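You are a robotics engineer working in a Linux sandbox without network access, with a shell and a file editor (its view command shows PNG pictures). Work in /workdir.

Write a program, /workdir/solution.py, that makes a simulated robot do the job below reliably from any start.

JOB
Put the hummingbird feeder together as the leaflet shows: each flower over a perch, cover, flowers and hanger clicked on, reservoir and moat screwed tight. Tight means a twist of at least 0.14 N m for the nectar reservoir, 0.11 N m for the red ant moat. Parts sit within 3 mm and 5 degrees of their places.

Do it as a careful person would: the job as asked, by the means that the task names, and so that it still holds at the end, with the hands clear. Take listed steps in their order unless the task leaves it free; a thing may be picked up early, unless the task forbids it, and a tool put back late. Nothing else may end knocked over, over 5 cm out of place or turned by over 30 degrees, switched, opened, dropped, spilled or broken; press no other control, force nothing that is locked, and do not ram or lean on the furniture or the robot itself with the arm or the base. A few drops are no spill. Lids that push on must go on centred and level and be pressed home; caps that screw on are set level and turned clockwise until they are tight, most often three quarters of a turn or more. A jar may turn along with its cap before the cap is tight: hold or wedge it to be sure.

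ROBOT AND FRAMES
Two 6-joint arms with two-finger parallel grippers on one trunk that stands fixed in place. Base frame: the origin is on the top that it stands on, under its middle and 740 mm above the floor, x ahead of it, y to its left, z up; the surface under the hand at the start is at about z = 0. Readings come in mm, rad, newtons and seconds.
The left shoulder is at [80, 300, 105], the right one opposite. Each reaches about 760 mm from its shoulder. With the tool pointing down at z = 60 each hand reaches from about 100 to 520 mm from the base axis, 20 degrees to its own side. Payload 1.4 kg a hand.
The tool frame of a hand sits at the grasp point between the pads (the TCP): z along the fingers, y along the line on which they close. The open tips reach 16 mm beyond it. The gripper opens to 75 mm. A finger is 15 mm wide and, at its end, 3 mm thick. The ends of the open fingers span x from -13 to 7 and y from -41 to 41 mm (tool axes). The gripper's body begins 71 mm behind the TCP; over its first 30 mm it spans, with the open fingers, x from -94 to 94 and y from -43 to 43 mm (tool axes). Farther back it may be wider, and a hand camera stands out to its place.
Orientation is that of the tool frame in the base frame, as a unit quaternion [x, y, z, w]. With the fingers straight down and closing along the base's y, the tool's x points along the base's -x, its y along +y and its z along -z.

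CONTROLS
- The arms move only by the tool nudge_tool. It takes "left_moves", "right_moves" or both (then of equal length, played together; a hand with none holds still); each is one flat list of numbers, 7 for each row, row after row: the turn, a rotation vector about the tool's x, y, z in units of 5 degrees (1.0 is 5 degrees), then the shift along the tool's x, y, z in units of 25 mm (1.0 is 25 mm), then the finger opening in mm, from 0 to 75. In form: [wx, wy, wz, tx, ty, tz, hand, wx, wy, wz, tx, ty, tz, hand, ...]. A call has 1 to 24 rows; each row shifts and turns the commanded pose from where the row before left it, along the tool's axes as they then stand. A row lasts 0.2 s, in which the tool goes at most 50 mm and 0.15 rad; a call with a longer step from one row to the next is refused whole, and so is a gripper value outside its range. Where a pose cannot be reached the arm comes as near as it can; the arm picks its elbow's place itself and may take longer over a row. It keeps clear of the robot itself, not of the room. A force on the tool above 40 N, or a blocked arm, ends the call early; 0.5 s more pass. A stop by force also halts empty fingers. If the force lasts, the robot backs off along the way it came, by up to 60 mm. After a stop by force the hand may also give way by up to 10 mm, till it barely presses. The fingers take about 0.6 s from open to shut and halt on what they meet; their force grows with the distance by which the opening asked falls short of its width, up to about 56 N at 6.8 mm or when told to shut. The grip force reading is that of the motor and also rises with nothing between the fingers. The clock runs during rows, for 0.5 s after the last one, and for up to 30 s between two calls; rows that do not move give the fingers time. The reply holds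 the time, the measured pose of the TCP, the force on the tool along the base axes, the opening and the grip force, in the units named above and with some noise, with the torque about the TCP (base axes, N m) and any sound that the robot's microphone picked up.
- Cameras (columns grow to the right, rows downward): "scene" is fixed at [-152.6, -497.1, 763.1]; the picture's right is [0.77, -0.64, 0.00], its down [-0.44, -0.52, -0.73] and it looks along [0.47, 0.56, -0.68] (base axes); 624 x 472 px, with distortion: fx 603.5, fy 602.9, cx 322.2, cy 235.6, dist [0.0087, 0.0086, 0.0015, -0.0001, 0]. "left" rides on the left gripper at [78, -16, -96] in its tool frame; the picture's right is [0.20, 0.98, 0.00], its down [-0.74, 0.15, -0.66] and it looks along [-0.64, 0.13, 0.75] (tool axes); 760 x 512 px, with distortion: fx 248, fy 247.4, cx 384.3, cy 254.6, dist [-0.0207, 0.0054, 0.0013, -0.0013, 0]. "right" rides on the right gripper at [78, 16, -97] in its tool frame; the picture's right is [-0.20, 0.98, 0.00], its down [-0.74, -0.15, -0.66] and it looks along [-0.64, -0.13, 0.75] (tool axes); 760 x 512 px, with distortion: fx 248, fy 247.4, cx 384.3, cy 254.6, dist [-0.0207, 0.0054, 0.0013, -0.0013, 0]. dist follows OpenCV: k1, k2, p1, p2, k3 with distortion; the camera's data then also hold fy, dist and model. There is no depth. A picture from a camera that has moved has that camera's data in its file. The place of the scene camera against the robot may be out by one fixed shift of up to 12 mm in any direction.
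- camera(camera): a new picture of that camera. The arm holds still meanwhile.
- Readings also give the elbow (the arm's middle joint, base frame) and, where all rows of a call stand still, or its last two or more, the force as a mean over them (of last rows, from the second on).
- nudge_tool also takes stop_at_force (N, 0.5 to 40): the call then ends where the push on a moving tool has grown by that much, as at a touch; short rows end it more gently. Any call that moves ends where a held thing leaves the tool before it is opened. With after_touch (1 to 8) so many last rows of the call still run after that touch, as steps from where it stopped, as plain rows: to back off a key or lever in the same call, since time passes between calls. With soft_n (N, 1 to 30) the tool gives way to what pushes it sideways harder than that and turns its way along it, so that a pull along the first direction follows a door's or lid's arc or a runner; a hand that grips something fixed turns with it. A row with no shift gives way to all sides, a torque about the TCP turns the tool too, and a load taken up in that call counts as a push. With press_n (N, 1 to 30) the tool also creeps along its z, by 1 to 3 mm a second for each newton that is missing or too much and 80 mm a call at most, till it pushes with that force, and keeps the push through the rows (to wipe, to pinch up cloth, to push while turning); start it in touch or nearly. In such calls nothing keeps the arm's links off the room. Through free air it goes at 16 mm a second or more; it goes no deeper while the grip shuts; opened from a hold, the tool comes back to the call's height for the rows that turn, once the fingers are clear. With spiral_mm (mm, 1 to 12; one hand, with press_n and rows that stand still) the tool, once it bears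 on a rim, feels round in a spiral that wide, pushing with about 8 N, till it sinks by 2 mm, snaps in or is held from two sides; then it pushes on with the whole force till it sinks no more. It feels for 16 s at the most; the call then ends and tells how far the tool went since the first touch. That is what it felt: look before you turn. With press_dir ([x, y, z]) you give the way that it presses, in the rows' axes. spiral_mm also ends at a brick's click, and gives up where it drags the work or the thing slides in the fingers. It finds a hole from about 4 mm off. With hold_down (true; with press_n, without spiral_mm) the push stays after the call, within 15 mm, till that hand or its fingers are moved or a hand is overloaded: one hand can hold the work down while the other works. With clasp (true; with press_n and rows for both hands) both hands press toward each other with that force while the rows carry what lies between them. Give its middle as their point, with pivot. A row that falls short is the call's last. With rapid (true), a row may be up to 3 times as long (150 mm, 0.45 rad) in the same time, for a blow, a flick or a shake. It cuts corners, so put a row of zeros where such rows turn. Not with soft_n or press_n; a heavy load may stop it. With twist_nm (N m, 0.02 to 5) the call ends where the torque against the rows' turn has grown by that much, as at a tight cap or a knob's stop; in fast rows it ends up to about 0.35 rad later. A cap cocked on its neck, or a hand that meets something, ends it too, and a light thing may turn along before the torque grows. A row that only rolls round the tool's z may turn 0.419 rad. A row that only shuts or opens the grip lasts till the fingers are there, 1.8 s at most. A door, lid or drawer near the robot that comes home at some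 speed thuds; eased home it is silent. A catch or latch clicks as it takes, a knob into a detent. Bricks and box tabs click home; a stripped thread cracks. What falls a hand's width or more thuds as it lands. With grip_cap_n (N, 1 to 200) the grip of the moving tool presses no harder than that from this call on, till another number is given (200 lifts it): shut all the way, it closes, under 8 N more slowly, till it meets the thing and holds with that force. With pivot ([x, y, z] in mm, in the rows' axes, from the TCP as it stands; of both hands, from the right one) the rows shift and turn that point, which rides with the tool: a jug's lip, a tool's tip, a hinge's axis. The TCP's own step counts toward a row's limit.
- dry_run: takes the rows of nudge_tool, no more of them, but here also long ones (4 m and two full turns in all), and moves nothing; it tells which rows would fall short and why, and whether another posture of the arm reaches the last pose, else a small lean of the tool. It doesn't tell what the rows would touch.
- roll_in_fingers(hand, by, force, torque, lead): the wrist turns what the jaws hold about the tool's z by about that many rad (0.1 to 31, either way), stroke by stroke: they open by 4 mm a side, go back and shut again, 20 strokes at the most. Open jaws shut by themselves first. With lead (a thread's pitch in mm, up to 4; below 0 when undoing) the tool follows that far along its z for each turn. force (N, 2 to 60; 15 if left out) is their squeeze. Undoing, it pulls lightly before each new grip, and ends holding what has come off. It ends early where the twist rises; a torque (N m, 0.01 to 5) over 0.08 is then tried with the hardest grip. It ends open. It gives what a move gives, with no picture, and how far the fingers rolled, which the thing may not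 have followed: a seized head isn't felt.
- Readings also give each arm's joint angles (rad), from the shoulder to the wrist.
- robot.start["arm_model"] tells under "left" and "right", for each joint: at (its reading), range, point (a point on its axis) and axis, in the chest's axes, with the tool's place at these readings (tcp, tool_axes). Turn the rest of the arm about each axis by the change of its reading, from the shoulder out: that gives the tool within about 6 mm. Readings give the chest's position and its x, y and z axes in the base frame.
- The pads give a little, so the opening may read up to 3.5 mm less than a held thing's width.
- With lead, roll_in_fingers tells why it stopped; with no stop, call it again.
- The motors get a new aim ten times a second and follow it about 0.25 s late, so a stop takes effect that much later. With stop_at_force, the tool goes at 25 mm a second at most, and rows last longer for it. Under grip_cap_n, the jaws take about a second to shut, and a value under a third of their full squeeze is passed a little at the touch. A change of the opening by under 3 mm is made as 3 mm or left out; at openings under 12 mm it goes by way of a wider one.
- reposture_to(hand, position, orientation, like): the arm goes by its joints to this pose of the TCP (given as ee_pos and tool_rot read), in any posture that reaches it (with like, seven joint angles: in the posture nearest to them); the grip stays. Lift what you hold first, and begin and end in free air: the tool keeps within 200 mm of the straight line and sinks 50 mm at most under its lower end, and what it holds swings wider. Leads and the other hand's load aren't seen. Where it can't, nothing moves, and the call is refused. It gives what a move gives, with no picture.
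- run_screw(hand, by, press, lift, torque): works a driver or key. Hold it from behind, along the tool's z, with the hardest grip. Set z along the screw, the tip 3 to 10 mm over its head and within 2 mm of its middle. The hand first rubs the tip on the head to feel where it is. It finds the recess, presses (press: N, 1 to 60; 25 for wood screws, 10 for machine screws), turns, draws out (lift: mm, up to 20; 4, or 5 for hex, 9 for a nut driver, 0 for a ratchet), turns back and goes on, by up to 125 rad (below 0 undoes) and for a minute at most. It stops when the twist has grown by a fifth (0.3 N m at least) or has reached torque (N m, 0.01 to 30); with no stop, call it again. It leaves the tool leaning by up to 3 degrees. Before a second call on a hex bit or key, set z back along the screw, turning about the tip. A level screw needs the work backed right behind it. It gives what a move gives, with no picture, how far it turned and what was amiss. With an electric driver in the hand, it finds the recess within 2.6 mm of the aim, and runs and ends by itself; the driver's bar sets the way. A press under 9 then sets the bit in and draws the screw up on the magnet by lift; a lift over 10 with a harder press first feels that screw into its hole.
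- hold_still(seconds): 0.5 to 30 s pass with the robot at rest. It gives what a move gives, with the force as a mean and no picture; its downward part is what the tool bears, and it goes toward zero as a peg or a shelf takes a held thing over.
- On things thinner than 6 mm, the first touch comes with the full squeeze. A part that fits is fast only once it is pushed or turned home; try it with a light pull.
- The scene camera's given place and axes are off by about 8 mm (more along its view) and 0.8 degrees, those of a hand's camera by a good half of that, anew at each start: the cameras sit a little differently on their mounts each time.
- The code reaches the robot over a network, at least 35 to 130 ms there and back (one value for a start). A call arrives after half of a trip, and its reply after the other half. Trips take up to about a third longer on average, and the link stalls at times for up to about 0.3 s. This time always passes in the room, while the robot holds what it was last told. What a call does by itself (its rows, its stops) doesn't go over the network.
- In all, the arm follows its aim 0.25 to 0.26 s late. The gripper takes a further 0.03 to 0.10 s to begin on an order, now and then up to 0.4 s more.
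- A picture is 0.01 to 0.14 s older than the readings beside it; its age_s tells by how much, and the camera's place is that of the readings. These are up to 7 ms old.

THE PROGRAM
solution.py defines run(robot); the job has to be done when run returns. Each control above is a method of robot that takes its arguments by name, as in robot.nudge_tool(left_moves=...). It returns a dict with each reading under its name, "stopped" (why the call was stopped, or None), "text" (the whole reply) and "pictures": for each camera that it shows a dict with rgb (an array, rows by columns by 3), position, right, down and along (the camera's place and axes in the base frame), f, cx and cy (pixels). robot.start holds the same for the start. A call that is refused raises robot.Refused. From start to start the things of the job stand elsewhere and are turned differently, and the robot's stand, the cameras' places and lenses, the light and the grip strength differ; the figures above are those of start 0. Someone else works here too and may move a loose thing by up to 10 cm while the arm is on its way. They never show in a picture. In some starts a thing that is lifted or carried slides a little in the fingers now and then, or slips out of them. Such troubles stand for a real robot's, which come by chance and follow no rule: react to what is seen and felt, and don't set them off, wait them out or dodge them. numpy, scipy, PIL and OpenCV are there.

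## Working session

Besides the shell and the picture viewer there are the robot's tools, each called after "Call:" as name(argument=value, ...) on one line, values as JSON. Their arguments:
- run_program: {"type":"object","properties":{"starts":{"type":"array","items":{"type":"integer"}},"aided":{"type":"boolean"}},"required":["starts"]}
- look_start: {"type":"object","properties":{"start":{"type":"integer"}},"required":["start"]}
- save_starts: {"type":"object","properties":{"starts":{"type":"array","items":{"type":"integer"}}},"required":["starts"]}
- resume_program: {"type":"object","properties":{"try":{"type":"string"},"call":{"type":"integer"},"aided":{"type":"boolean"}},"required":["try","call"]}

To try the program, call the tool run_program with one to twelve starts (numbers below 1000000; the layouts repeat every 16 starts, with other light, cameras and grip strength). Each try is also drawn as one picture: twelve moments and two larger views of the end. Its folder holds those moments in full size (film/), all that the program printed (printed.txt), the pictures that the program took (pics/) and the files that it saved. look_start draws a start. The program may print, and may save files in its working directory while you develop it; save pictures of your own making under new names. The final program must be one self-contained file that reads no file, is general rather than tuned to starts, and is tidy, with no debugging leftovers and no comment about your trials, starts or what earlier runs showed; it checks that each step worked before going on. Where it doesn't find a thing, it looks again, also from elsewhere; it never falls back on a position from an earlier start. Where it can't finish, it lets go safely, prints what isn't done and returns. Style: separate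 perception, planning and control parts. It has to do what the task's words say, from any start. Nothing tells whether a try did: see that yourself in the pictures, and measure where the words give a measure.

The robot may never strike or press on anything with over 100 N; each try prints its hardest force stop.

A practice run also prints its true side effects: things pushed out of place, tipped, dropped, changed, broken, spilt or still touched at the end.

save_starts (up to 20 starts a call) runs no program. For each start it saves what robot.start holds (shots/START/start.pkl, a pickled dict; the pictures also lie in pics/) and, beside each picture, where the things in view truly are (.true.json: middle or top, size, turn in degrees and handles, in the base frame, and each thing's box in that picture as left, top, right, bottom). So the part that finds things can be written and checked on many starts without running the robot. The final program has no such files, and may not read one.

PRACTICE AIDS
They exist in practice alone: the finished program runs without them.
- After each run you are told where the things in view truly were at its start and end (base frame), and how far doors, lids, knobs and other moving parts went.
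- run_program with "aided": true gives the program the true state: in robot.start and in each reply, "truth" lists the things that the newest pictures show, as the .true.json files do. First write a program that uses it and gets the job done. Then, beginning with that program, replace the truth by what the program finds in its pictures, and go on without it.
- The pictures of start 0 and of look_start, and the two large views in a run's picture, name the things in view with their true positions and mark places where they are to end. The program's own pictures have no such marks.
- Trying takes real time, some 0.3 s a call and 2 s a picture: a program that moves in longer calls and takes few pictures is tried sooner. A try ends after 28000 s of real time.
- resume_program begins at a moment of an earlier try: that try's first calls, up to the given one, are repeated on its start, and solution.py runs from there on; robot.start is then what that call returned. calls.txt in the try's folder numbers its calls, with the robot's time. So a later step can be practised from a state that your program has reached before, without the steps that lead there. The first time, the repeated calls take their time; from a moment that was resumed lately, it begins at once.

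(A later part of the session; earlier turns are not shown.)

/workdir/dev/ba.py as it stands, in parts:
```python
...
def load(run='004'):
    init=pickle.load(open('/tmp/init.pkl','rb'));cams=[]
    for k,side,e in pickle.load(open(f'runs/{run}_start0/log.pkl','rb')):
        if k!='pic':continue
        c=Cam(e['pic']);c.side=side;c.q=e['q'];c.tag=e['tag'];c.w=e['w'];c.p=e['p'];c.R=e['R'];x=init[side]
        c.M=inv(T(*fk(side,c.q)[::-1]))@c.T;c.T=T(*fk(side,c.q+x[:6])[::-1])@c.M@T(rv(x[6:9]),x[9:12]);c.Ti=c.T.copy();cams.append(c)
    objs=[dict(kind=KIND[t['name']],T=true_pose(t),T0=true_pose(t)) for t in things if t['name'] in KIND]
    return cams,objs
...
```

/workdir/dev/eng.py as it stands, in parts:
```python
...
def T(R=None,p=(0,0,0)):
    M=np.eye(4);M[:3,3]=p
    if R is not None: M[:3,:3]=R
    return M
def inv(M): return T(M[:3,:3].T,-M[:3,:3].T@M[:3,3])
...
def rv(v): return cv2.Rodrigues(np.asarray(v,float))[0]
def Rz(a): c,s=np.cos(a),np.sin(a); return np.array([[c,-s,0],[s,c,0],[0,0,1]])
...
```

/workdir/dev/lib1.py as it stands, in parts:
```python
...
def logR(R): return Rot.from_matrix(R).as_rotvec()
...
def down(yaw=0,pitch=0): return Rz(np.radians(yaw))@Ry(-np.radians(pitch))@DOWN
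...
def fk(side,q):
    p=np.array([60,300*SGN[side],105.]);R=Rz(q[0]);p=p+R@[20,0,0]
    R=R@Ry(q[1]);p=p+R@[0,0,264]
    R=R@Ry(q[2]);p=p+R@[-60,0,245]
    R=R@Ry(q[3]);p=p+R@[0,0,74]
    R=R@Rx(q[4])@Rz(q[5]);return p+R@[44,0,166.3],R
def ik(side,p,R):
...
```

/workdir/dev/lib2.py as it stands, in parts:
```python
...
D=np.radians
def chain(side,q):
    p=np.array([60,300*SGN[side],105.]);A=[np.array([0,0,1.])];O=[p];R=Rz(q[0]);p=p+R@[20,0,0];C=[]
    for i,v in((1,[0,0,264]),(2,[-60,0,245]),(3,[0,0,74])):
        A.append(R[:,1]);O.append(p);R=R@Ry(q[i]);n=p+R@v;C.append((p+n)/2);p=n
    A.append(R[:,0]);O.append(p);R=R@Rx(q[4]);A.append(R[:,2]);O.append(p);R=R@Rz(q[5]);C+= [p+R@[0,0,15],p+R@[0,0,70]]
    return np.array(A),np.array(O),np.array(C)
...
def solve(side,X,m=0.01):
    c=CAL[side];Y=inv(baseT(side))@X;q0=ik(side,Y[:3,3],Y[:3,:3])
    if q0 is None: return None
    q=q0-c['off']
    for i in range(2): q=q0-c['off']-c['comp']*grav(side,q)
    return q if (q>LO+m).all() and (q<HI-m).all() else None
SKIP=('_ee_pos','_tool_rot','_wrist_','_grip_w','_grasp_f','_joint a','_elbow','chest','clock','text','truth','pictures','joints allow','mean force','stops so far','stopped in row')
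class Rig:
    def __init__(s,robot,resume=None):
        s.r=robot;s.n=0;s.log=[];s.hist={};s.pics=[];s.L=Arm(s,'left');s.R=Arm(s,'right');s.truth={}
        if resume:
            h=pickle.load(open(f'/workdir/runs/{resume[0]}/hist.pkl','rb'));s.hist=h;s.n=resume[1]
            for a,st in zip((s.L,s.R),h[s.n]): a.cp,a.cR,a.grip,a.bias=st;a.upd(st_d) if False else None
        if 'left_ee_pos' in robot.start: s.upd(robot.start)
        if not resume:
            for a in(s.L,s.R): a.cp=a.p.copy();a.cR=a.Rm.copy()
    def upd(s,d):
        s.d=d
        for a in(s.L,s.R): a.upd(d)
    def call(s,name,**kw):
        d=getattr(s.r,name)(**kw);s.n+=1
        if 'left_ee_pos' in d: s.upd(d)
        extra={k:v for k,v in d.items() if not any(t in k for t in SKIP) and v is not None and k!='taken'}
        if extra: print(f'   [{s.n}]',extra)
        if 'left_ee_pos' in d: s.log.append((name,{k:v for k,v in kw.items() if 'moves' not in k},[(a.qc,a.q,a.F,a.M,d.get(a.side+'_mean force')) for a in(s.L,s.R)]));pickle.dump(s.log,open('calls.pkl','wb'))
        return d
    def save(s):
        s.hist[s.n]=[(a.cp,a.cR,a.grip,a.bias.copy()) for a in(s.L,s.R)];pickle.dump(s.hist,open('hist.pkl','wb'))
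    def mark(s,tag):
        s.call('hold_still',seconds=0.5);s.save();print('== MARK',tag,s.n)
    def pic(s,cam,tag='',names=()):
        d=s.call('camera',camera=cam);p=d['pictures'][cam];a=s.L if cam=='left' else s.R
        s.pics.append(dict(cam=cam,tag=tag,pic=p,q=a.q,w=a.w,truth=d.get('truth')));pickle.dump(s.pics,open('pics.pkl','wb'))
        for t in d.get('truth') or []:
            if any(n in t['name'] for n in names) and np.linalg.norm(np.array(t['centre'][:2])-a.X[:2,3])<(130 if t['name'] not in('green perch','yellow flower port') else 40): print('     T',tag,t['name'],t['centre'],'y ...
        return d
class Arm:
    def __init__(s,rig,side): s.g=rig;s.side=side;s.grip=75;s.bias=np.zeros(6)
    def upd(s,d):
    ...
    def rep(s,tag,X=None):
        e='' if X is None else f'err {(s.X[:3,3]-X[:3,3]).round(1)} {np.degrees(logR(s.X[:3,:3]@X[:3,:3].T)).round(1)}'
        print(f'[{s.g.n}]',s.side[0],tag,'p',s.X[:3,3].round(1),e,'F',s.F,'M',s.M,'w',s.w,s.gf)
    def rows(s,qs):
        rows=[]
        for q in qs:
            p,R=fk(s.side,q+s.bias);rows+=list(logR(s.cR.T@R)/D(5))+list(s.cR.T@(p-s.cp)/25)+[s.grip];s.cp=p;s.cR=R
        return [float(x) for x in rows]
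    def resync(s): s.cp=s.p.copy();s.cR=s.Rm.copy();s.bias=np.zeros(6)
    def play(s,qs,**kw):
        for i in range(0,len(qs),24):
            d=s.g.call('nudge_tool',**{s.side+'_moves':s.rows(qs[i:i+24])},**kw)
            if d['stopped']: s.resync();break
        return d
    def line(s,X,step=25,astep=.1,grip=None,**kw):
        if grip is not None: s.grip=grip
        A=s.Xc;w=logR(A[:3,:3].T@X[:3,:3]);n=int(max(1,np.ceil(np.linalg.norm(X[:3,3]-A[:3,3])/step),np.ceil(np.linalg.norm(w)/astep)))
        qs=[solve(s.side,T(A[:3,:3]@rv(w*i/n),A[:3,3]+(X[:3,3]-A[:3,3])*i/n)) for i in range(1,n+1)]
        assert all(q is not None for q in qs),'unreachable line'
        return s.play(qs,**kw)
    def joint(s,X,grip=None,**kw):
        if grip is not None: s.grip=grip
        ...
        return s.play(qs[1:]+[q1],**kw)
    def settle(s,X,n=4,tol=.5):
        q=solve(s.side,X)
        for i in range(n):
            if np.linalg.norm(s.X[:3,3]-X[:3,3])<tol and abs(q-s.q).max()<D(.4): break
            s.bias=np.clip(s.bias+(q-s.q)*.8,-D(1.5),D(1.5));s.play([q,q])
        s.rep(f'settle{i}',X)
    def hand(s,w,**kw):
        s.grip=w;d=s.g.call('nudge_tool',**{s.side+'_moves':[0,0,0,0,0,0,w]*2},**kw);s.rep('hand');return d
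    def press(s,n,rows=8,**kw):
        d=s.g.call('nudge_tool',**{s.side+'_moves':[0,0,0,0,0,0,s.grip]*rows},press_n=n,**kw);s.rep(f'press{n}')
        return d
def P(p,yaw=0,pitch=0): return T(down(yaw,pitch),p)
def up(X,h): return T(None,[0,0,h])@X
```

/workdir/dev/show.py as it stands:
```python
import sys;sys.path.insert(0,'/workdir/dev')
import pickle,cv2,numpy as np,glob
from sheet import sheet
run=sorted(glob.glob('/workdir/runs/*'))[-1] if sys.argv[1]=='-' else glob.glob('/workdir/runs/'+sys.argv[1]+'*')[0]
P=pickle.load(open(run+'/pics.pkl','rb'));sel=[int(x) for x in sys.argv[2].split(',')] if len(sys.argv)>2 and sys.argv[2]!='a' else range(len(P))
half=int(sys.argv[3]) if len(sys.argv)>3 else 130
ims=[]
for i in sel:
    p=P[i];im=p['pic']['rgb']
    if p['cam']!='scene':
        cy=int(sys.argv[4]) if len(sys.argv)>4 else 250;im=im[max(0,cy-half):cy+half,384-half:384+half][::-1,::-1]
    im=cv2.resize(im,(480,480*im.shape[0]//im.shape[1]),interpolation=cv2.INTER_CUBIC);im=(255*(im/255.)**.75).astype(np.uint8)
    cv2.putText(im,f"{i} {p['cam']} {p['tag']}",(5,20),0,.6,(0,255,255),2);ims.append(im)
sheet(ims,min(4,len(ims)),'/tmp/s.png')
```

```bash
cd /workdir; export OMP_NUM_THREADS=1; cat > /tmp/k.py <<'EOF'
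import sys;sys.path.insert(0,'/workdir/dev')
from lib2 import *
from scipy.optimize import least_squares
O=pickle.load(open(sorted(glob.glob('runs/*/dyn.pkl'))[-1],'rb'))
st=pickle.load(open('shots/0/start.pkl','rb'))
for side in('right','left'):
  S=[o for o in O if o[0]==side];X0=T(Rot.from_quat(st[side+'_tool_rot']).as_matrix(),st[side+'_ee_pos'])
  def res(x):
    E=X0@T(rv(x[:3]/57.3),x[3:6])@inv(X0);r=[]
    for o in S:
        X=E@T(*fk(side,o[1])[::-1]);qc=ik(side,X[:3,3],X[:3,:3]);k=abs(o[2])>D(1.3)
        r.append(k*(np.degrees(o[1]+o[4][2]-qc)+x[6:12]*np.sign(o[2])))
    return np.array(r)
  s=least_squares(lambda x:res(x).ravel(),np.zeros(12));r=res(s.x)
  print(side,s.x.round(2),np.sqrt((r**2).sum(0)/(r!=0).sum(0)).round(2));print((X0@T(rv(s.x[:3]/57.3),s.x[3:6])).round(3))
for i in range(16):
    st=pickle.load(open(f'shots/{i}/start.pkl','rb'));print(i,st['left_ee_pos'],st['left_tool_rot'],st['right_ee_pos'],st['right_tool_rot'],st['chest position'])
EOF
python3 /tmp/k.py
```

```text
right [-0.06  0.03 -0.05  0.35  1.37  0.7  -0.    0.13  0.17  0.43  0.53  0.48] [0.2  0.18 0.31 0.17 0.15 0.27]
[[  -1.       0.007    0.006  398.967]
 [   0.007    1.       0.009 -295.221]
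 [  -0.006    0.009   -1.     129.608]
 [   0.       0.       0.       1.   ]]
left [ 0.08  0.09 -0.07  0.96 -0.59  0.52  0.1   0.06  0.3   0.64  0.63  0.43] [0.2  0.21 0.26 0.17 0.14 0.22]
[[ -1.     -0.009   0.008 399.248]
 [ -0.009   1.     -0.009 296.097]
 [ -0.008  -0.01   -1.    130.176]
 [  0.      0.      0.      1.   ]]
0 [400.2, 296.7, 130.7] [-0.004, 1.0, -0.004, 0.005] [399.3, -296.6, 130.3] [0.004, 1.0, 0.004, 0.003] [-0.1, -0.0, 105.0]
1 [400.1, 296.3, 130.6] [-0.004, 1.0, -0.005, 0.004] [399.4, -296.8, 130.8] [0.004, 1.0, 0.003, 0.004] [0.1, -0.1, 105.0]
2 [399.5, 296.2, 120.9] [-0.004, 1.0, -0.005, 0.003] [400.1, -296.6, 130.6] [0.004, 1.0, 0.004, 0.004] [0.1, -0.1, 105.1]
3 [399.6, 296.9, 130.0] [-0.003, 1.0, -0.003, 0.004] [400.1, -297.0, 130.5] [0.004, 1.0, 0.003, 0.004] [-0.1, 0.0, 105.0]
4 [399.2, 296.5, 133.6] [-0.004, 1.0, -0.003, 0.003] [399.0, -297.4, 130.9] [0.004, 1.0, 0.004, 0.003] [-0.1, -0.1, 105.1]
5 [399.7, 296.4, 112.6] [-0.004, 1.0, -0.004, 0.004] [399.4, -297.2, 130.2] [0.003, 1.0, 0.002, 0.004] [0.0, -0.1, 105.1]
6 [399.9, 297.0, 121.3] [-0.003, 1.0, -0.004, 0.005] [400.0, -296.6, 130.7] [0.004, 1.0, 0.004, 0.003] [-0.0, -0.0, 105.0]
7 [399.7, 296.5, 132.7] [-0.004, 1.0, -0.005, 0.004] [399.6, -296.6, 130.5] [0.004, 1.0, 0.003, 0.004] [0.1, 0.1, 104.8]
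8 [400.1, 296.4, 130.5] [-0.005, 1.0, -0.004, 0.004] [399.3, -296.6, 130.6] [0.005, 1.0, 0.004, 0.004] [-0.1, 0.0, 105.0]
9 [397.1, 296.4, 131.3] [-0.004, 1.0, -0.003, -0.002] [399.7, -296.9, 130.6] [0.003, 1.0, 0.003, 0.004] [-0.1, -0.1, 105.0]
10 [399.6, 296.4, 130.6] [-0.002, 1.0, -0.004, 0.004] [399.2, -297.0, 130.5] [0.004, 1.0, 0.003, 0.003] [-0.1, -0.1, 105.0]
11 [389.3, 218.9, 130.3] [0.004, 1.0, -0.005, 0.003] [399.6, -296.8, 130.6] [0.004, 1.0, 0.004, 0.004] [0.0, -0.1, 104.8]
12 [400.0, 296.7, 130.1] [-0.003, 1.0, -0.004, 0.005] [399.4, -297.0, 130.5] [0.005, 1.0, 0.003, 0.003] [-0.1, 0.2, 105.1]
13 [399.1, 296.6, 129.8] [-0.003, 1.0, -0.004, 0.003] [399.1, -296.9, 130.9] [0.004, 1.0, 0.003, 0.003] [-0.0, 0.1, 104.9]
14 [308.2, 296.4, 146.8] [-0.004, 1.0, -0.004, 0.003] [399.4, -296.9, 130.5] [0.004, 1.0, 0.004, 0.002] [-0.2, -0.0, 105.2]
15 [399.6, 296.2, 130.4] [-0.005, 1.0, -0.005, 0.004] [399.3, -296.9, 130.8] [0.004, 1.0, 0.004, 0.004] [-0.2, 0.0, 105.0]
```

```bash
cd /workdir; export OMP_NUM_THREADS=1; cat > /tmp/k.py <<'EOF'
import sys;sys.path.insert(0,'/workdir/dev')
from lib2 import *
O=pickle.load(open(sorted(glob.glob('runs/*/dyn.pkl'))[-1],'rb'))
db=np.array([.08,.15,.3,.5,.55,.45])
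for o in O[:26]:
    e=np.degrees(o[4][2])+db*np.sign(o[2]);q=o[1];A,Oo,C=chain(o[0],q);p=fk(o[0],q)[0];J=np.c_[np.cross(A,p-Oo),A*57.3]
    print(np.degrees(o[1]).round(0),np.degrees(o[2]).round(0),e.round(1),(D(e)@J).round(1))
EOF
python3 /tmp/k.py
```

```text
[ -9. -12. 105.  63.   5.  -2.] [-3. -4. -6.  5.  6.  2.] [ 0.2 -0.3 -0.   0.1  0.1  0.1] [-0.4  0.6  1.5 -0.1 -0.3 -0. ]
[  1. -23. 120.  65.  -4.  -6.] [  9. -10.  15.   2. -10.  -4.] [0.3 0.  0.1 0.1 0.1 0.4] [-0.7  0.9 -0.6  0.   0.2 -0.2]
[ -0. -22. 120.  65.  -5.  -4.] [-1.  0.  0.  0. -0.  1.] [-0.2  0.1  0.2 -0.1 -0.2  0.3] [-0.5 -0.1 -1.3  0.3  0.3 -0.4]
[  1. -13. 117.  76.   5.  16.] [ 1.  9. -3. 11. 10. 21.] [ 0.1 -0.1 -0.   0.  -0.1  0. ] [ 0.1  0.5  0.4  0.1 -0.1  0. ]
[  1. -13. 117.  77.   6.  16.] [ 0. -0.  0.  0.  0. -0.] [ 0.1 -0.2  0.4  0.1  0.2 -0.8] [-2.3 -1.  -0.9 -0.2  0.4  0.9]
[  1. -13. 117.  76.   6.  16.] [-0.  0.  0. -1.  0. -1.] [-0.   0.1  0.4 -0.5 -0.1 -0.2] [ 0.5 -0.1 -2.   0.1  0.   0.2]
[ -3. -10. 113.  75.   5.  16.] [-4.  3. -4. -1. -1. -0.] [ 0.2  0.1 -0.2 -0.1 -0.3  0. ] [ 1.7  1.6  0.6  0.3 -0.3  0.2]
[ -2.  -9. 107.  75.   6.   6.] [  1.   1.  -6.   1.   1. -10.] [-0.4 -0.4 -0.1  0.4  0.2 -0.2] [-1.6 -2.   1.7 -0.2 -0.1 -0.2]
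[-10.  -9. 112.  67.   3.  -5.] [ -9.  -0.   5.  -8.  -3. -10.] [ 0.2 -0.7  0.9 -0.2 -0.   0.6] [-2.7  2.1 -1.3  0.1 -0.1 -0.3]
[-10. -20. 119.  59.  13.  -7.] [ -0. -11.   7.  -9.  10.  -2.] [-0.2 -0.3  0.4 -0.1 -0.2  0.2] [-1.3  0.  -1.1  0.3 -0.1 -0.3]
[ -7. -24. 119.  54.  18.  -7.] [ 3. -4.  1. -4.  4. -0.] [ 0.4  0.   0.5 -0.   0.4  0.2] [-1.2  1.  -2.7 -0.2  0.5  0.1]
[ -4. -17. 111.  62.  15. -11.] [ 3.  7. -9.  8. -3. -4.] [ 0.   0.2 -0.1 -0.1 -0.1  0.2] [ 1.2  0.6 -0.5  0.2 -0.1 -0.1]
[  8.  -8. 104.  77.   2. -18.] [ 12.  10.  -7.  14. -13.  -7.] [ 0.8 -0.3  0.7 -0.5  0.2  1. ] [-1.2  3.1 -1.8 -0.1 -0.2 -0.3]
[  8. -11. 103.  69.   5. -13.] [ 0. -4. -1. -7.  4.  5.] [ 0.4 -0.2  0.2 -0.4  0.1  0.2] [ 0.7  1.7  0.5  0.  -0.5  0.2]
[  9. -11. 103.  70.   5. -12.] [ 0.  0.  0.  0. -0.  1.] [ 0.1  0.4  0.2  0.3 -0.9  0.1] [-1.6  2.7 -3.1  0.7  1.   0.3]
[  9.  -7. 111.  69.  14.  -7.] [ 0.  4.  8. -1.  9.  5.] [ 0.2 -0.2  0.8 -0.4 -0.3  0.1] [-1.7  1.6 -2.7  0.3  0.2  0.2]
[ 10.  -7. 110.  69.  12.  -7.] [ 1.  0. -2. -1. -2. -0.] [ 0.  -0.2  0.3 -0.4 -0.1 -0.6] [ 0.4  0.  -0.7  0.  -0.1  0.6]
[  9.  -7. 109.  70.  12.  -6.] [-0.  0. -1.  2.  1.  1.] [ 0.1  0.3 -0.  -0.2  0.5  0.1] [ 1.1 -0.6 -0.6 -0.4 -0.  -0.1]
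[  8.  -5. 101.  76.   7. -13.] [-1.  1. -7.  5. -5. -7.] [-0.1  0.1  0.  -0.  -0.1  0.2] [ 0.1  0.1 -0.4  0.1  0.1 -0.2]
[ 11.  -6. 117.  56.  17. -22.] [  3.  -0.  16. -20.   9.  -8.] [ 0.1 -0.   0.2 -0.1 -0.1  0.1] [-0.7  0.6 -1.2  0.1  0.1  0. ]
[ 11.  -6. 117.  57.  16. -22.] [ 0. -0. -0.  1. -1.  0.] [ 0.2  0.  -0.1 -0.1 -0.6  1. ] [ 0.4  3.  -0.4  0.8 -0.3 -0.6]
[ 10.  -6. 117.  57.  16. -23.] [-1.  0.  0.  0.  0. -1.] [ 0.2 -0.   0.4 -0.   0.4  0.3] [-1.9 -0.4 -1.6 -0.4  0.3 -0.2]
[ 11.  -6. 117.  58.  17. -23.] [ 0. -1. -0.  1.  1. -0.] [ 0.2 -0.1  0.  -0.1  0.1  0.6] [ 0.   1.1  0.3  0.1 -0.3 -0.3]
[ 11.  -6. 117.  57.  17. -23.] [ 0. -0.  0. -0. -0. -0.] [ 0.4 -0.2  0.7 -0.7 -0.9  0.5] [-0.8  4.4 -3.3  1.1 -0.2  0.1]
[ 10.  -8. 116.  59.  15. -22.] [-0. -1. -1.  2. -2.  2.] [-0.  -0.  -0.1  0.1 -0.1  0. ] [-0.1  0.3  0.5  0.1  0.   0. ]
[  9.  -4. 114.  63.  12. -21.] [-2.  4. -2.  4. -4.  1.] [ 0.1  0.1 -0.3  0.3 -0.1  0.3] [-0.   0.9  0.6  0.1  0.1 -0.2]
```

```bash
cd /workdir; python3 - <<'EOF'
s=open('/workdir/dev/lib2.py').read()
a=s.index("    def settle");b=s.index("    def hand")
s=s[:a]+'''    def settle(s,X,n=4,tol=.8):
        q=solve(s.side,X);db=D([.08,.15,.3,.5,.55,.45]);es=[]
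        for i in range(n):
            es.append(round(np.linalg.norm(s.X[:3,3]-X[:3,3]),1))
            if es[-1]<tol and abs(q-s.q).max()<D(.7): break
            e=q-s.q;want=db*np.sign(e)*(abs(e)>D(.12));have=s.qc-s.q
            s.bias=np.where(abs(e)>D(.12),np.where((have*e>0)&(abs(have)>db),have,want),s.qc-q);s.bias=np.clip(s.bias,-D(1.5),D(1.5));s.play([q,q])
        s.rep(f'settle{[float(e) for e in es]}',X)
'''+s[b:]
s=s.replace("        return s.play(qs,**kw)\n    def joint","        return s.play(qs+qs[-1:],**kw)\n    def joint")
open('/workdir/dev/lib2.py','w').write(s)
EOF
cat > solution.py <<'EOF'
import sys;sys.path.insert(0,'/workdir/dev')
from lib2 import *
def pol(r,a): return np.array([r*np.cos(D(a)),r*np.sin(D(a)),0])
def run(robot):
    g=Rig(robot,('010_start0',67));L,R=g.L,g.R
    B=np.array([246,76,0.]);byaw=-63
    X=P(np.array([328,389,20])-pol(13.7,97),97,0)
    L.joint(up(X,70),grip=36);L.line(up(X,20),10);L.line(X,5);L.settle(X,3);L.hand(0,grip_cap_n=40)
    L.line(up(X,70))
    Y=P(B+pol(84,-18)+[0,0,24.3],-18,0)
    L.joint(up(Y,60));L.line(up(Y,35),8);L.settle(up(Y,35),2);L.line(up(Y,20),4);L.settle(up(Y,20));g.pic('left','over',['perch','basin']);g.mark('over')
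    L.press(12,spiral_mm=4);g.pic('left','in',['perch','basin']);L.resync()
    L.hand(30);L.line(up(Y,60),8);g.pic('left','clear',['perch','basin']);g.mark('perch')
    L.joint(P([300,330,130],0,10),grip=75)
    X=P(np.array([155,-68,25])+pol(95-74.5-2,36),36,-25)
    R.joint(up(X,70),grip=75);R.line(up(X,40),10);R.settle(up(X,40),2);g.pic('right','pre',['reser']);R.line(X,5);R.settle(X,3);R.hand(0,grip_cap_n=30);g.pic('right','shut',['reser'])
    R.line(up(X,70));g.pic('right','up',['reser']);R.joint(P([200,-100,190],55,65));g.pic('right','turned',['reser']);g.pic('scene')
    Y=P(B+[0,0,32+95-4*np.tan(D(0))]+pol(4,64),64,65)
    R.line(up(Y,50));R.line(up(Y,22),5);R.settle(up(Y,22));g.pic('right','over',['reser','basin']);g.pic('scene');g.mark('rover')
EOF
```

```text
(no output)
```

Call:
resume_program(try="010_start0", call=67, aided=true)

```text
start 0: the program crashed; ended at 122 s after 26 calls; force stops 0; side effects: none; picture: runs/013_start0/film.png
truly, at the start (base frame, mm): feeder basin middle [250.0, 21.0, 13.0], turned -64.0 degrees; white baffle ring middle [422.0, 457.0, 9.0], turned -120.0 degrees; green perch middle [169.0, 316.0, 10.0], turned 160.0 degrees; green perch middle [328.0, 389.0, 10.0], turned 97.0 degrees; green perch middle [349.0, -336.0, 10.0], turned 141.0 degrees; green perch middle [431.0, 35.0, 10.0], turned -166.0 degrees; feeder cover middle [364.0, 266.0, 15.0], turned -87.0 degrees; yellow flower port middle [219.0, 187.0, 11.0], turned -86.0 degrees; yellow flower port middle [216.0, -201.0, 11.0], turned -122.0 degrees; yellow flower port middle [419.0, 105.0, 11.0], turned -137.0 degrees; yellow flower port middle [360.0, -244.0, 11.0], turned -26.0 degrees; nectar reservoir middle [155.0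, -69.0, 29.0], turned -58.0 degrees; red ant moat middle [445.0, -286.0, 20.0], turned -120.0 degrees; hanger middle [447.0, -42.0, 8.0], turned 2.0 degrees; drying block middle [410.0, -150.0, 13.0], turned -90.0 degrees; leaflet middle [614.0, 20.0, 133.0], turned -90.0 degrees
truly, at the end (base frame, mm): feeder basin middle [246.0, 76.0, 13.0], turned -63.0 degrees; white baffle ring middle [246.0, 77.0, 13.0], turned 169.0 degrees; green perch middle [169.0, 316.0, 10.0], turned 160.0 degrees; green perch middle [339.0, 46.0, 14.0], turned -21.0 degrees; green perch middle [349.0, -336.0, 10.0], turned 141.0 degrees; green perch middle [431.0, 35.0, 10.0], turned -166.0 degrees; feeder cover middle [246.0, 76.0, 34.0], turned -151.0 degrees; yellow flower port middle [219.0, 187.0, 11.0], turned -86.0 degrees; yellow flower port middle [419.0, 105.0, 11.0], turned -137.0 degrees; yellow flower port middle [360.0, -244.0, 11.0], turned -26.0 degrees; nectar reservoir middle [155.0, -68.0, 29.0], turned -54.0 degrees; red ant moat middle [445.0, -286.0, 20.0], turned -120.0 degrees; hanger middle [447.0, -42.0, 8.0], turned 2.0 degrees; drying block middle [410.0, -150.0, 13.0], turned -90.0 degrees; leaflet middle [614.0, 20.0, 133.0], turned -90.0 degrees
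[74] l settle[1.6, 1.4, 1.1] p [327.7 375.2  17.8] err [-2.  -0.2 -2.2] [-0.   0.2  0.1] F [ 2.6  1.4 -0.5] M [-0.04 -0.02  0.06] w 36.1 0.1
[75] l hand p [327.5 375.   17.2]  F [ 0.   0.  -0.9] M [-0.02  0.03  0.03] w 14.6 33.6
[80] l settle[1.8, 3.3] p [326.   51.4  58.6] err [ 0.1  1.3 -0.7] [ 0.1  0.2 -0.1] F [ 0.   0.4 -2. ] M [-0.03 -0.03 -0.02] w 14.6 32.9
[84] l settle[4.2, 3.8, 1.6, 0.5] p [326.   49.6  44.3] err [ 0.1 -0.5  0. ] [0.1 0.  0.4] F [ 1.9 -1.5  1.8] M [-0.01  0.02  0.  ] w 14.6 33.0
     T over feeder basin [246.0, 76.0, 13.0] yaw -63.0 tilt 0 [0.0, 26.0]
     T over green perch [340.0, 44.0, 35.0] yaw -21.0 tilt 0 [26.0, 45.0]
== MARK over 86
   [87] {'stopped': 'stopped in row 8 (left hand): it sank and bears again, or is held from two sides; the commanded pose is now the measured one', 'the left tool went since the first touch': [-0.1, 0.1, -14.6]}
[87] l press12 p [325.2  50.7  22.5]  F [ 1.  -0.6  5.4] M [ 0.04 -0.04 -0.02] w 14.6 33.2
     T in feeder basin [246.0, 76.0, 13.0] yaw -63.0 tilt 0 [0.0, 26.0]
     T in green perch [339.0, 46.0, 15.0] yaw -21.0 tilt 0 [5.0, 24.0]
[89] l hand p [324.2  51.2  22. ]  F [ 0.8 -0.3  0.2] M [ 0.    0.   -0.02] w 29.7 0.1
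     T clear feeder basin [246.0, 76.0, 13.0] yaw -63.0 tilt 0 [0.0, 26.0]
     T clear green perch [339.0, 46.0, 14.0] yaw -21.0 tilt 2 [4.0, 25.0]
== MARK perch 92
Traceback (most recent call last):
  File "solution.py", line 16, in run
    R.joint(up(X,70),grip=75);R.line(up(X,40),10);R.settle(up(X,40),2);g.pic('right','pre',['reser']);R.line(X,5);R.settle(X,3);R.hand(0,grip_cap_n=30);g.pic('right','shut',['reser'])
    ~~~~~~~^^^^^^^^^^^^^^^^^^
  File "/workdir/dev/lib2.py", line 91, in joint
    q1=solve(s.side,X);assert q1 is not None,'unreachable'
                              ^^^^^^^^^^^^^^
AssertionError: unreachable
```

```bash
cd /workdir; head -8 $(ls -d runs/* | tail -1)/printed.txt; python3 dev/show.py - 1,2,4,6,7,8,9 250 256
```

```text
[74] l settle[1.6, 1.4, 1.1] p [327.7 375.2  17.8] err [-2.  -0.2 -2.2] [-0.   0.2  0.1] F [ 2.6  1.4 -0.5] M [-0.04 -0.02  0.06] w 36.1 0.1
[75] l hand p [327.5 375.   17.2]  F [ 0.   0.  -0.9] M [-0.02  0.03  0.03] w 14.6 33.6
[80] l settle[1.8, 3.3] p [326.   51.4  58.6] err [ 0.1  1.3 -0.7] [ 0.1  0.2 -0.1] F [ 0.   0.4 -2. ] M [-0.03 -0.03 -0.02] w 14.6 32.9
[84] l settle[4.2, 3.8, 1.6, 0.5] p [326.   49.6  44.3] err [ 0.1 -0.5  0. ] [0.1 0.  0.4] F [ 1.9 -1.5  1.8] M [-0.01  0.02  0.  ] w 14.6 33.0
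     T over feeder basin [246.0, 76.0, 13.0] yaw -63.0 tilt 0 [0.0, 26.0]
     T over green perch [340.0, 44.0, 35.0] yaw -21.0 tilt 0 [26.0, 45.0]
== MARK over 86
   [87] {'stopped': 'stopped in row 8 (left hand): it sank and bears again, or is held from two sides; the commanded pose is now the measured one', 'the left tool went since the first touch': [-0.1, 0.1, -14.6]}Traceback (most recent call last):
  File "/workdir/dev/show.py", line 9, in <module>
    p=P[i];im=p['pic']['rgb']
      ~^^^
IndexError: list index out of range
```

View /tmp/s.png

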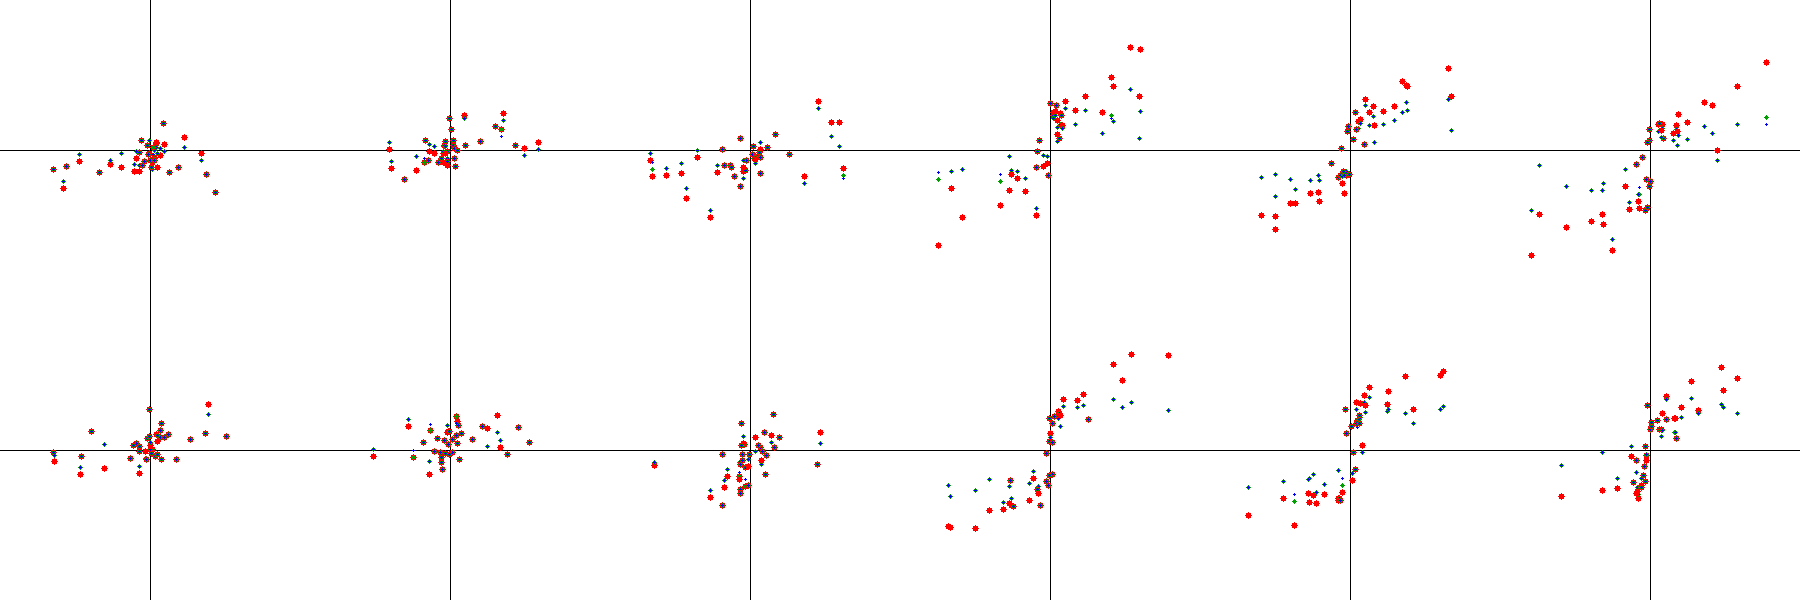

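```bash
cd /workdir; cat > solution.py <<'EOF'
import sys;sys.path.insert(0,'/workdir/dev')
from lib2 import *
def pol(r,a): return np.array([r*np.cos(D(a)),r*np.sin(D(a)),0])
def run(robot):
    g=Rig(robot,('013_start0',92));L,R=g.L,g.R
    B=np.array([246,76,0.]);byaw=-63
    L.joint(P([300,330,130],0,10),grip=75)
    c=np.array([155,-68,29])+pol(95-74.5,36)
    X=P(c,36,-18)@T(None,[0,0,5]);U=P(c+[0,0,70],36,-5)
    R.joint(U,grip=75);R.line(up(X,40),10);R.settle(up(X,40),2);g.pic('right','pre',['reser']);R.line(X,5);R.settle(X,3);R.hand(0,grip_cap_n=30);g.pic('right','shut',['reser'])
    R.line(up(X,20),10);R.line(U);g.pic('right','up',['reser']);R.joint(P([200,-70,190],55,72));g.pic('right','turned',['reser']);g.pic('scene')
    Y=P(B+[0,0,32+95],64,72)@T(None,[0,0,5])
    R.line(up(Y,50));R.line(up(Y,22),5);R.settle(up(Y,22));g.pic('right','over',['reser','basin']);g.pic('scene');g.mark('rover')
EOF
```

```text
(no output)
```

Call:
resume_program(try="013_start0", call=92, aided=true)

```text
start 0: the program ran to its end; ended at 152 s after 27 calls; force stops 0; side effects: hb bottle is still touched; picture: runs/014_start0/film.png
truly, at the start (base frame, mm): feeder basin middle [250.0, 21.0, 13.0], turned -64.0 degrees; white baffle ring middle [422.0, 457.0, 9.0], turned -120.0 degrees; green perch middle [169.0, 316.0, 10.0], turned 160.0 degrees; green perch middle [328.0, 389.0, 10.0], turned 97.0 degrees; green perch middle [349.0, -336.0, 10.0], turned 141.0 degrees; green perch middle [431.0, 35.0, 10.0], turned -166.0 degrees; feeder cover middle [364.0, 266.0, 15.0], turned -87.0 degrees; yellow flower port middle [219.0, 187.0, 11.0], turned -86.0 degrees; yellow flower port middle [216.0, -201.0, 11.0], turned -122.0 degrees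; yellow flower port middle [419.0, 105.0, 11.0], turned -137.0 degrees; yellow flower port middle [360.0, -244.0, 11.0], turned -26.0 degrees; nectar reservoir middle [155.0, -69.0, 29.0], turned -58.0 degrees; red ant moat middle [445.0, -286.0, 20.0], turned -120.0 degrees; hanger middle [447.0, -42.0, 8.0], turned 2.0 degrees; drying block middle [410.0, -150.0, 13.0], turned -90.0 degrees; leaflet middle [614.0, 20.0, 133.0], turned -90.0 degrees
truly, at the end (base frame, mm): feeder basin middle [246.0, 76.0, 13.0], turned -63.0 degrees; white baffle ring middle [246.0, 77.0, 13.0], turned 169.0 degrees; green perch middle [169.0, 316.0, 10.0], turned 160.0 degrees; green perch middle [349.0, -336.0, 10.0], turned 141.0 degrees; green perch middle [431.0, 35.0, 10.0], turned -166.0 degrees; feeder cover middle [246.0, 76.0, 34.0], turned -151.0 degrees; yellow flower port middle [219.0, 187.0, 11.0], turned -86.0 degrees; yellow flower port middle [216.0, -201.0, 11.0], turned -122.0 degrees; yellow flower port middle [419.0, 105.0, 11.0], turned -137.0 degrees; yellow flower port middle [360.0, -244.0, 11.0], turned -26.0 degrees; nectar reservoir middle [242.0, 77.0, 132.0], turned -106.0 degrees; red ant moat middle [445.0, -286.0, 20.0], turned -120.0 degrees; hanger middle [447.0, -42.0, 8.0], turned 2.0 degrees; drying block middle [410.0, -150.0, 13.0], turned -90.0 degrees; leaflet middle [614.0, 20.0, 133.0], turned -90.0 degrees
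[97] r settle[4.9, 1.1] p [168.  -59.   63.1] err [-2.4 -2.1 -1.2] [-0.4  0.6 -0.2] F [ 0.7  1.1 -0.4] M [0.03 0.02 0.02] w 75.0 0.1
     T pre nectar reservoir [155.0, -68.0, 29.0] yaw -54.0 tilt 90 [-5.0, 62.0]
[102] r settle[3.8, 3.1, 1.8] p [169.2 -58.5  24.3] err [-1.1 -1.6  0.1] [-0.1  0.  -0. ] F [ 0.4  2.7 -0.4] M [-0.04  0.03  0.  ] w 75.0 0.1
[103] r hand p [169.6 -58.   24.6]  F [-1.3 -1.   0.4] M [-0.04  0.05  0.  ] w 56.0 26.4
     T shut nectar reservoir [155.0, -68.0, 29.0] yaw -54.0 tilt 90 [-5.0, 62.0]
     T up nectar reservoir [159.0, -64.0, 99.0] yaw -108.0 tilt 76 [49.0, 149.0]
     T turned nectar reservoir [190.0, -76.0, 171.0] yaw -115.0 tilt 1 [95.0, 246.0]
[116] r settle[6.7, 0.8, 1.0, 5.1] p [243.2  82.4 151.6] err [-4.9  2.1  4.2] [ 0.6 -0.3  0.7] F [-0.4 -0.7 -1. ] M [-0.02 -0.02 -0.03] w 56.0 26.9
     T over feeder basin [246.0, 76.0, 13.0] yaw -63.0 tilt 0 [0.0, 26.0]
     T over nectar reservoir [242.0, 76.0, 132.0] yaw -106.0 tilt 1 [57.0, 207.0]
== MARK rover 119
```

```bash
cd /workdir; python3 dev/show.py - 0,1,5,6 250 256
```

```text
(no output)
```

View /tmp/s.png

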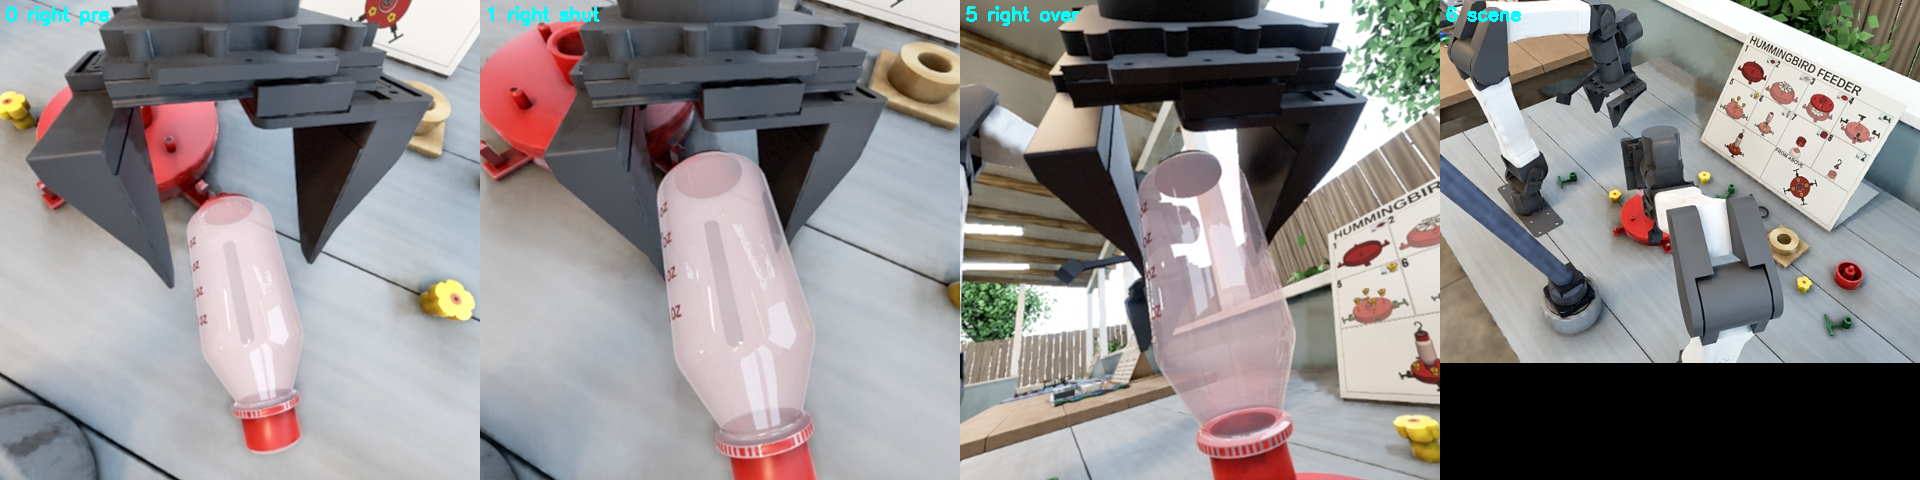

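```bash
cd /workdir; python3 - <<'EOF'
s=open('/workdir/dev/lib2.py').read()
a=s.index("    def settle");b=s.index("    def hand")
s=s[:a]+'''    def settle(s,X,n=4,tol=.8):
        q=solve(s.side,X);es=[]
        for i in range(n):
            es.append(round(np.linalg.norm(s.X[:3,3]-X[:3,3]),1))
            if es[-1]<tol and abs(q-s.q).max()<D(.7): break
            e=q-s.q;s.bias=s.qc-q+np.where(abs(e)>D(.1),.9*e+DB*np.sign(e)-s.slack,0);s.bias=np.clip(s.bias,-D(3),D(3));s.play([q,q])
        s.rep(f'settle{[float(e) for e in es]}',X)
'''+s[b:]
s=s.replace("class Rig:","DB=D([.04,.1,.2,.4,.45,.35])\nclass Rig:")
s=s.replace("s.grip=75;s.bias=np.zeros(6)","s.grip=75;s.bias=np.zeros(6);s.slack=np.zeros(6)")
s=s.replace("            p,R=fk(s.side,q+s.bias);","            s.slack=np.clip(s.slack+q+s.bias-s.qc,-DB,DB);p,R=fk(s.side,q+s.bias);")
s=s.replace("s.cR=s.Rm.copy();s.bias=np.zeros(6)","s.cR=s.Rm.copy();s.bias=np.zeros(6);s.slack=np.zeros(6)")
s=s.replace("        d=s.g.call('nudge_tool',**{s.side+'_moves':[0,0,0,0,0,0,s.grip]*rows},press_n=n,**kw)","        d=s.g.call('nudge_tool',**{s.side+'_moves':[0,0,0,0,0,0,s.grip]*rows},press_n=n,press_dir=s.dn(),**kw)")
s=s.replace("    def press(","""    def dn(s): return [float(x) for x in -s.X[2,:3]]
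    def turn(s,c,deg,step=5,dz=0,**kw):
        A=s.Xc;n=int(np.ceil(abs(deg)/step));C=T(None,c)
        qs=[solve(s.side,up(C@T(Rz(D(deg*i/n)))@inv(C)@A,dz*i/n)) for i in range(1,n+1)];assert all(q is not None for q in qs),'turn'
        y0=s.X[:3,:3];d=s.play(qs,**kw);s.rep('turn %.1f'%np.degrees(logR(s.X[:3,:3]@y0.T)[2]));return d
    def press(""")
open('/workdir/dev/lib2.py','w').write(s)
EOF
cat > solution.py <<'EOF'
import sys;sys.path.insert(0,'/workdir/dev')
from lib2 import *
def pol(r,a): return np.array([r*np.cos(D(a)),r*np.sin(D(a)),0])
def run(robot):
    g=Rig(robot,('014_start0',119));L,R=g.L,g.R
    B=np.array([246,76,0.]);byaw=-63
    L.joint(P([300,230,90],-100,30),grip=75)
    Y=P(B+[0,0,32+95],64,72)@T(None,[0,0,5]);Y=T(None,[-1,-3,0])@Y
    R.settle(up(Y,22));R.line(up(Y,18),4);R.settle(up(Y,18));g.pic('left','over',['reser','basin'])
    R.press(8,spiral_mm=4);g.pic('left','in',['reser','basin']);R.resync();g.mark('in')
    for k in range(3):
        R.turn(B,-10,dz=-1);g.pic('left','turn',['reser','basin'])
    R.hand(75);g.pic('left','rel',['reser','basin']);g.mark('rel')
EOF
```

```text
(no output)
```

Call:
resume_program(try="014_start0", call=119, aided=true)

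```text
start 0: the program ran to its end; ended at 181 s after 21 calls; force stops 0; side effects: none; picture: runs/015_start0/film.png
truly, at the start (base frame, mm): feeder basin middle [250.0, 21.0, 13.0], turned -64.0 degrees; white baffle ring middle [422.0, 457.0, 9.0], turned -120.0 degrees; green perch middle [169.0, 316.0, 10.0], turned 160.0 degrees; green perch middle [328.0, 389.0, 10.0], turned 97.0 degrees; green perch middle [349.0, -336.0, 10.0], turned 141.0 degrees; green perch middle [431.0, 35.0, 10.0], turned -166.0 degrees; feeder cover middle [364.0, 266.0, 15.0], turned -87.0 degrees; yellow flower port middle [219.0, 187.0, 11.0], turned -86.0 degrees; yellow flower port middle [216.0, -201.0, 11.0], turned -122.0 degrees; yellow flower port middle [419.0, 105.0, 11.0], turned -137.0 degrees; yellow flower port middle [360.0, -244.0, 11.0], turned -26.0 degrees; nectar reservoir middle [155.0, -69.0, 29.0], turned -58.0 degrees; red ant moat middle [445.0, -286.0, 20.0], turned -120.0 degrees; hanger middle [447.0, -42.0, 8.0], turned 2.0 degrees; drying block middle [410.0, -150.0, 13.0], turned -90.0 degrees; leaflet middle [614.0, 20.0, 133.0], turned -90.0 degrees
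truly, at the end (base frame, mm): feeder basin middle [243.0, 70.0, 13.0], turned -62.0 degrees; green perch middle [169.0, 316.0, 10.0], turned 160.0 degrees; green perch middle [336.0, 41.0, 14.0], turned -17.0 degrees; green perch middle [349.0, -336.0, 10.0], turned 141.0 degrees; green perch middle [431.0, 35.0, 10.0], turned -166.0 degrees; feeder cover middle [243.0, 70.0, 34.0], turned -150.0 degrees; yellow flower port middle [219.0, 187.0, 11.0], turned -86.0 degrees; yellow flower port middle [216.0, -201.0, 11.0], turned -122.0 degrees; yellow flower port middle [419.0, 105.0, 11.0], turned -137.0 degrees; yellow flower port middle [360.0, -244.0, 11.0], turned -26.0 degrees; nectar reservoir middle [243.0, 70.0, 112.0], turned -139.0 degrees; red ant moat middle [445.0, -286.0, 20.0], turned -120.0 degrees; hanger middle [447.0, -42.0, 8.0], turned 2.0 degrees; drying block middle [410.0, -150.0, 13.0], turned -90.0 degrees; leaflet middle [614.0, 20.0, 133.0], turned -90.0 degrees
[124] r settle[8.3, 2.5, 1.0, 1.3] p [247.   77.4 146.3] err [-0.1  0.1 -1.2] [-0.1  0.   0.1] F [-1.2 -1.4 -1.3] M [-0.03  0.03  0.07] w 56.0 26.9
[127] r settle[1.8, 0.9, 0.3] p [247.2  77.5 143.6] err [0.1 0.3 0.1] [-0.1 -0.   0.1] F [0.7 0.9 0.1] M [-0.04  0.    0.04] w 56.0 27.0
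   [129] {'the right tool went since the first touch': [5.3, -8.0, 0.6]}
[129] r press8 p [250.7  74.7 130. ]  F [4.8 0.8 6.5] M [-0.1   0.24  0.08] w 55.7 25.8
== MARK in 131
[132] r turn -9.1 p [247.2  76.4 129.7]  F [4.  1.7 8.1] M [-0.4   0.19  0.08] w 56.0 26.4
[134] r turn -9.7 p [245.6  76.3 129.4]  F [3.4 2.3 8.5] M [-0.34 -0.12  0.09] w 55.7 26.1
[136] r turn -10.4 p [246.   75.6 129.4]  F [ 5.4  2.2 12.2] M [-0.53 -0.22  0.07] w 55.7 26.3
[138] r hand p [239.1  62.1  94.3]  F [-0.8 -1.7  0.9] M [0.04 0.01 0.  ] w 74.8 0.1
== MARK rel 140
```

```bash
cd /workdir; python3 dev/show.py - 0,1,4,5 200 200
```

```text
(no output)
```

View /tmp/s.png

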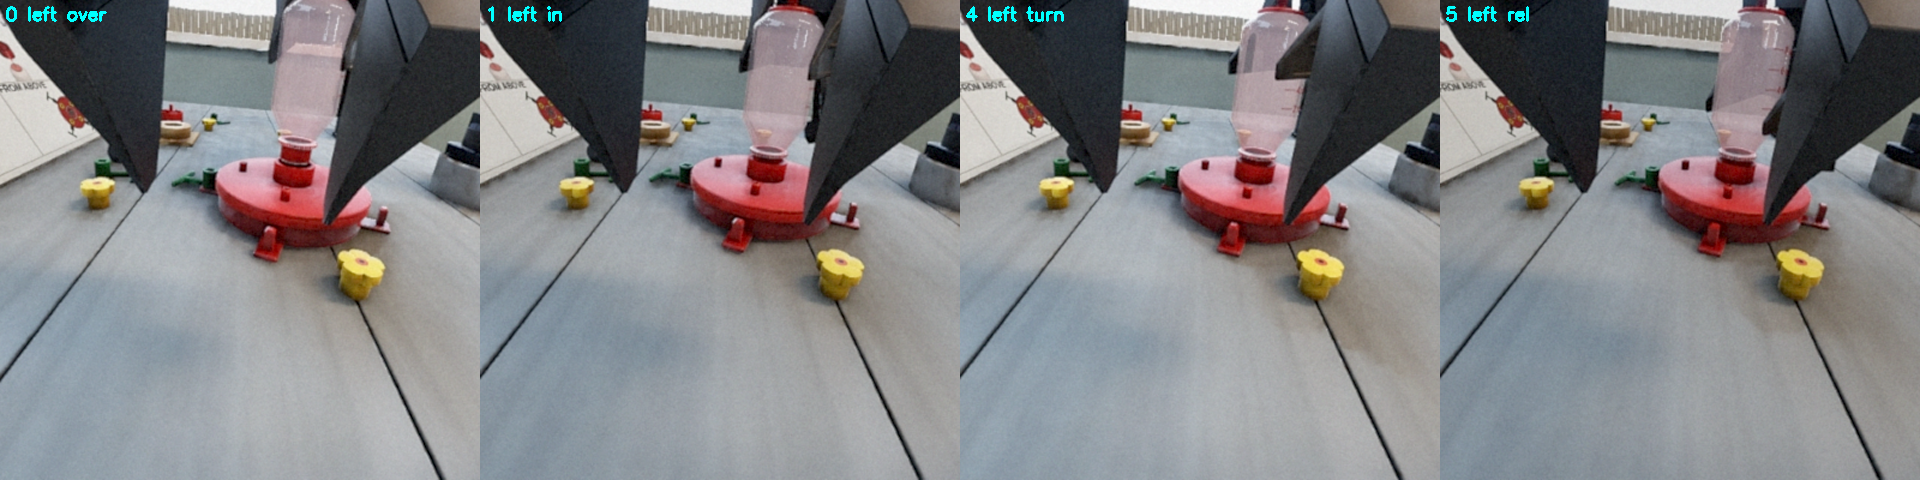

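```bash
cd /workdir; sed -i "s/np.linalg.norm(np.array(t\['centre'\]\[:2\])-a.X\[:2,3\])<(130/np.linalg.norm(np.array(t['centre'][:2])-a.X[:2,3])<(330/" dev/lib2.py; cat > solution.py <<'EOF'
import sys;sys.path.insert(0,'/workdir/dev')
from lib2 import *
def pol(r,a): return np.array([r*np.cos(D(a)),r*np.sin(D(a)),0])
def run(robot):
    g=Rig(robot,('015_start0',140));L,R=g.L,g.R
    B=np.array([243,70,0.]);byaw=-63
    d=robot.dry_run(right_moves=[0,0,0,0,0,0,75]);g.n+=1;print(d)
    d=robot.dry_run(right_moves=[0,0,0,0,0,30,75]);g.n+=1;print(d)
    R.resync();R.line(R.X@T(None,[0,0,-70]),10)
    d=g.call('reposture_to',hand='right',position=[300.,-150.,100.],orientation=[float(x) for x in Rot.from_matrix(down(60,30)).as_quat()]);R.cp=np.array([300,-150,100.]);R.cR=down(60,30);R.bias*=0;R.play([R.qc]);print(np.degrees(R.q-R.qc).round(2),R.p)
    R.joint(P([270,-110,80],90,35))
    yaw=-52
    L.joint(P(B+[0,0,215]-pol(60,yaw),yaw,15));L.line(P(B+[0,0,210],yaw,15));L.line(P(B+[0,0,180],yaw,8),5);X=P(B+[0,0,150],yaw,0);L.line(X,5);L.settle(X);g.pic('left','pre',['reser']);g.pic('right');L.turn(B,60,7);g.mark('top')
    for s in range(8):
        L.settle(P(B+[0,0,150],yaw+60,0),3);L.hand(0,grip_cap_n=20)
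        for k in range(4):
            d=L.turn(B,-30,6,dz=-.3,twist_nm=.3)
            if d['stopped']: break
        g.pic('right','turn',['reser','basin'])
        if d['stopped']: break
        L.hand(75);L.turn(B,120,7,dz=1.2)
    g.mark('tight')
EOF
```

```text
(no output)
```

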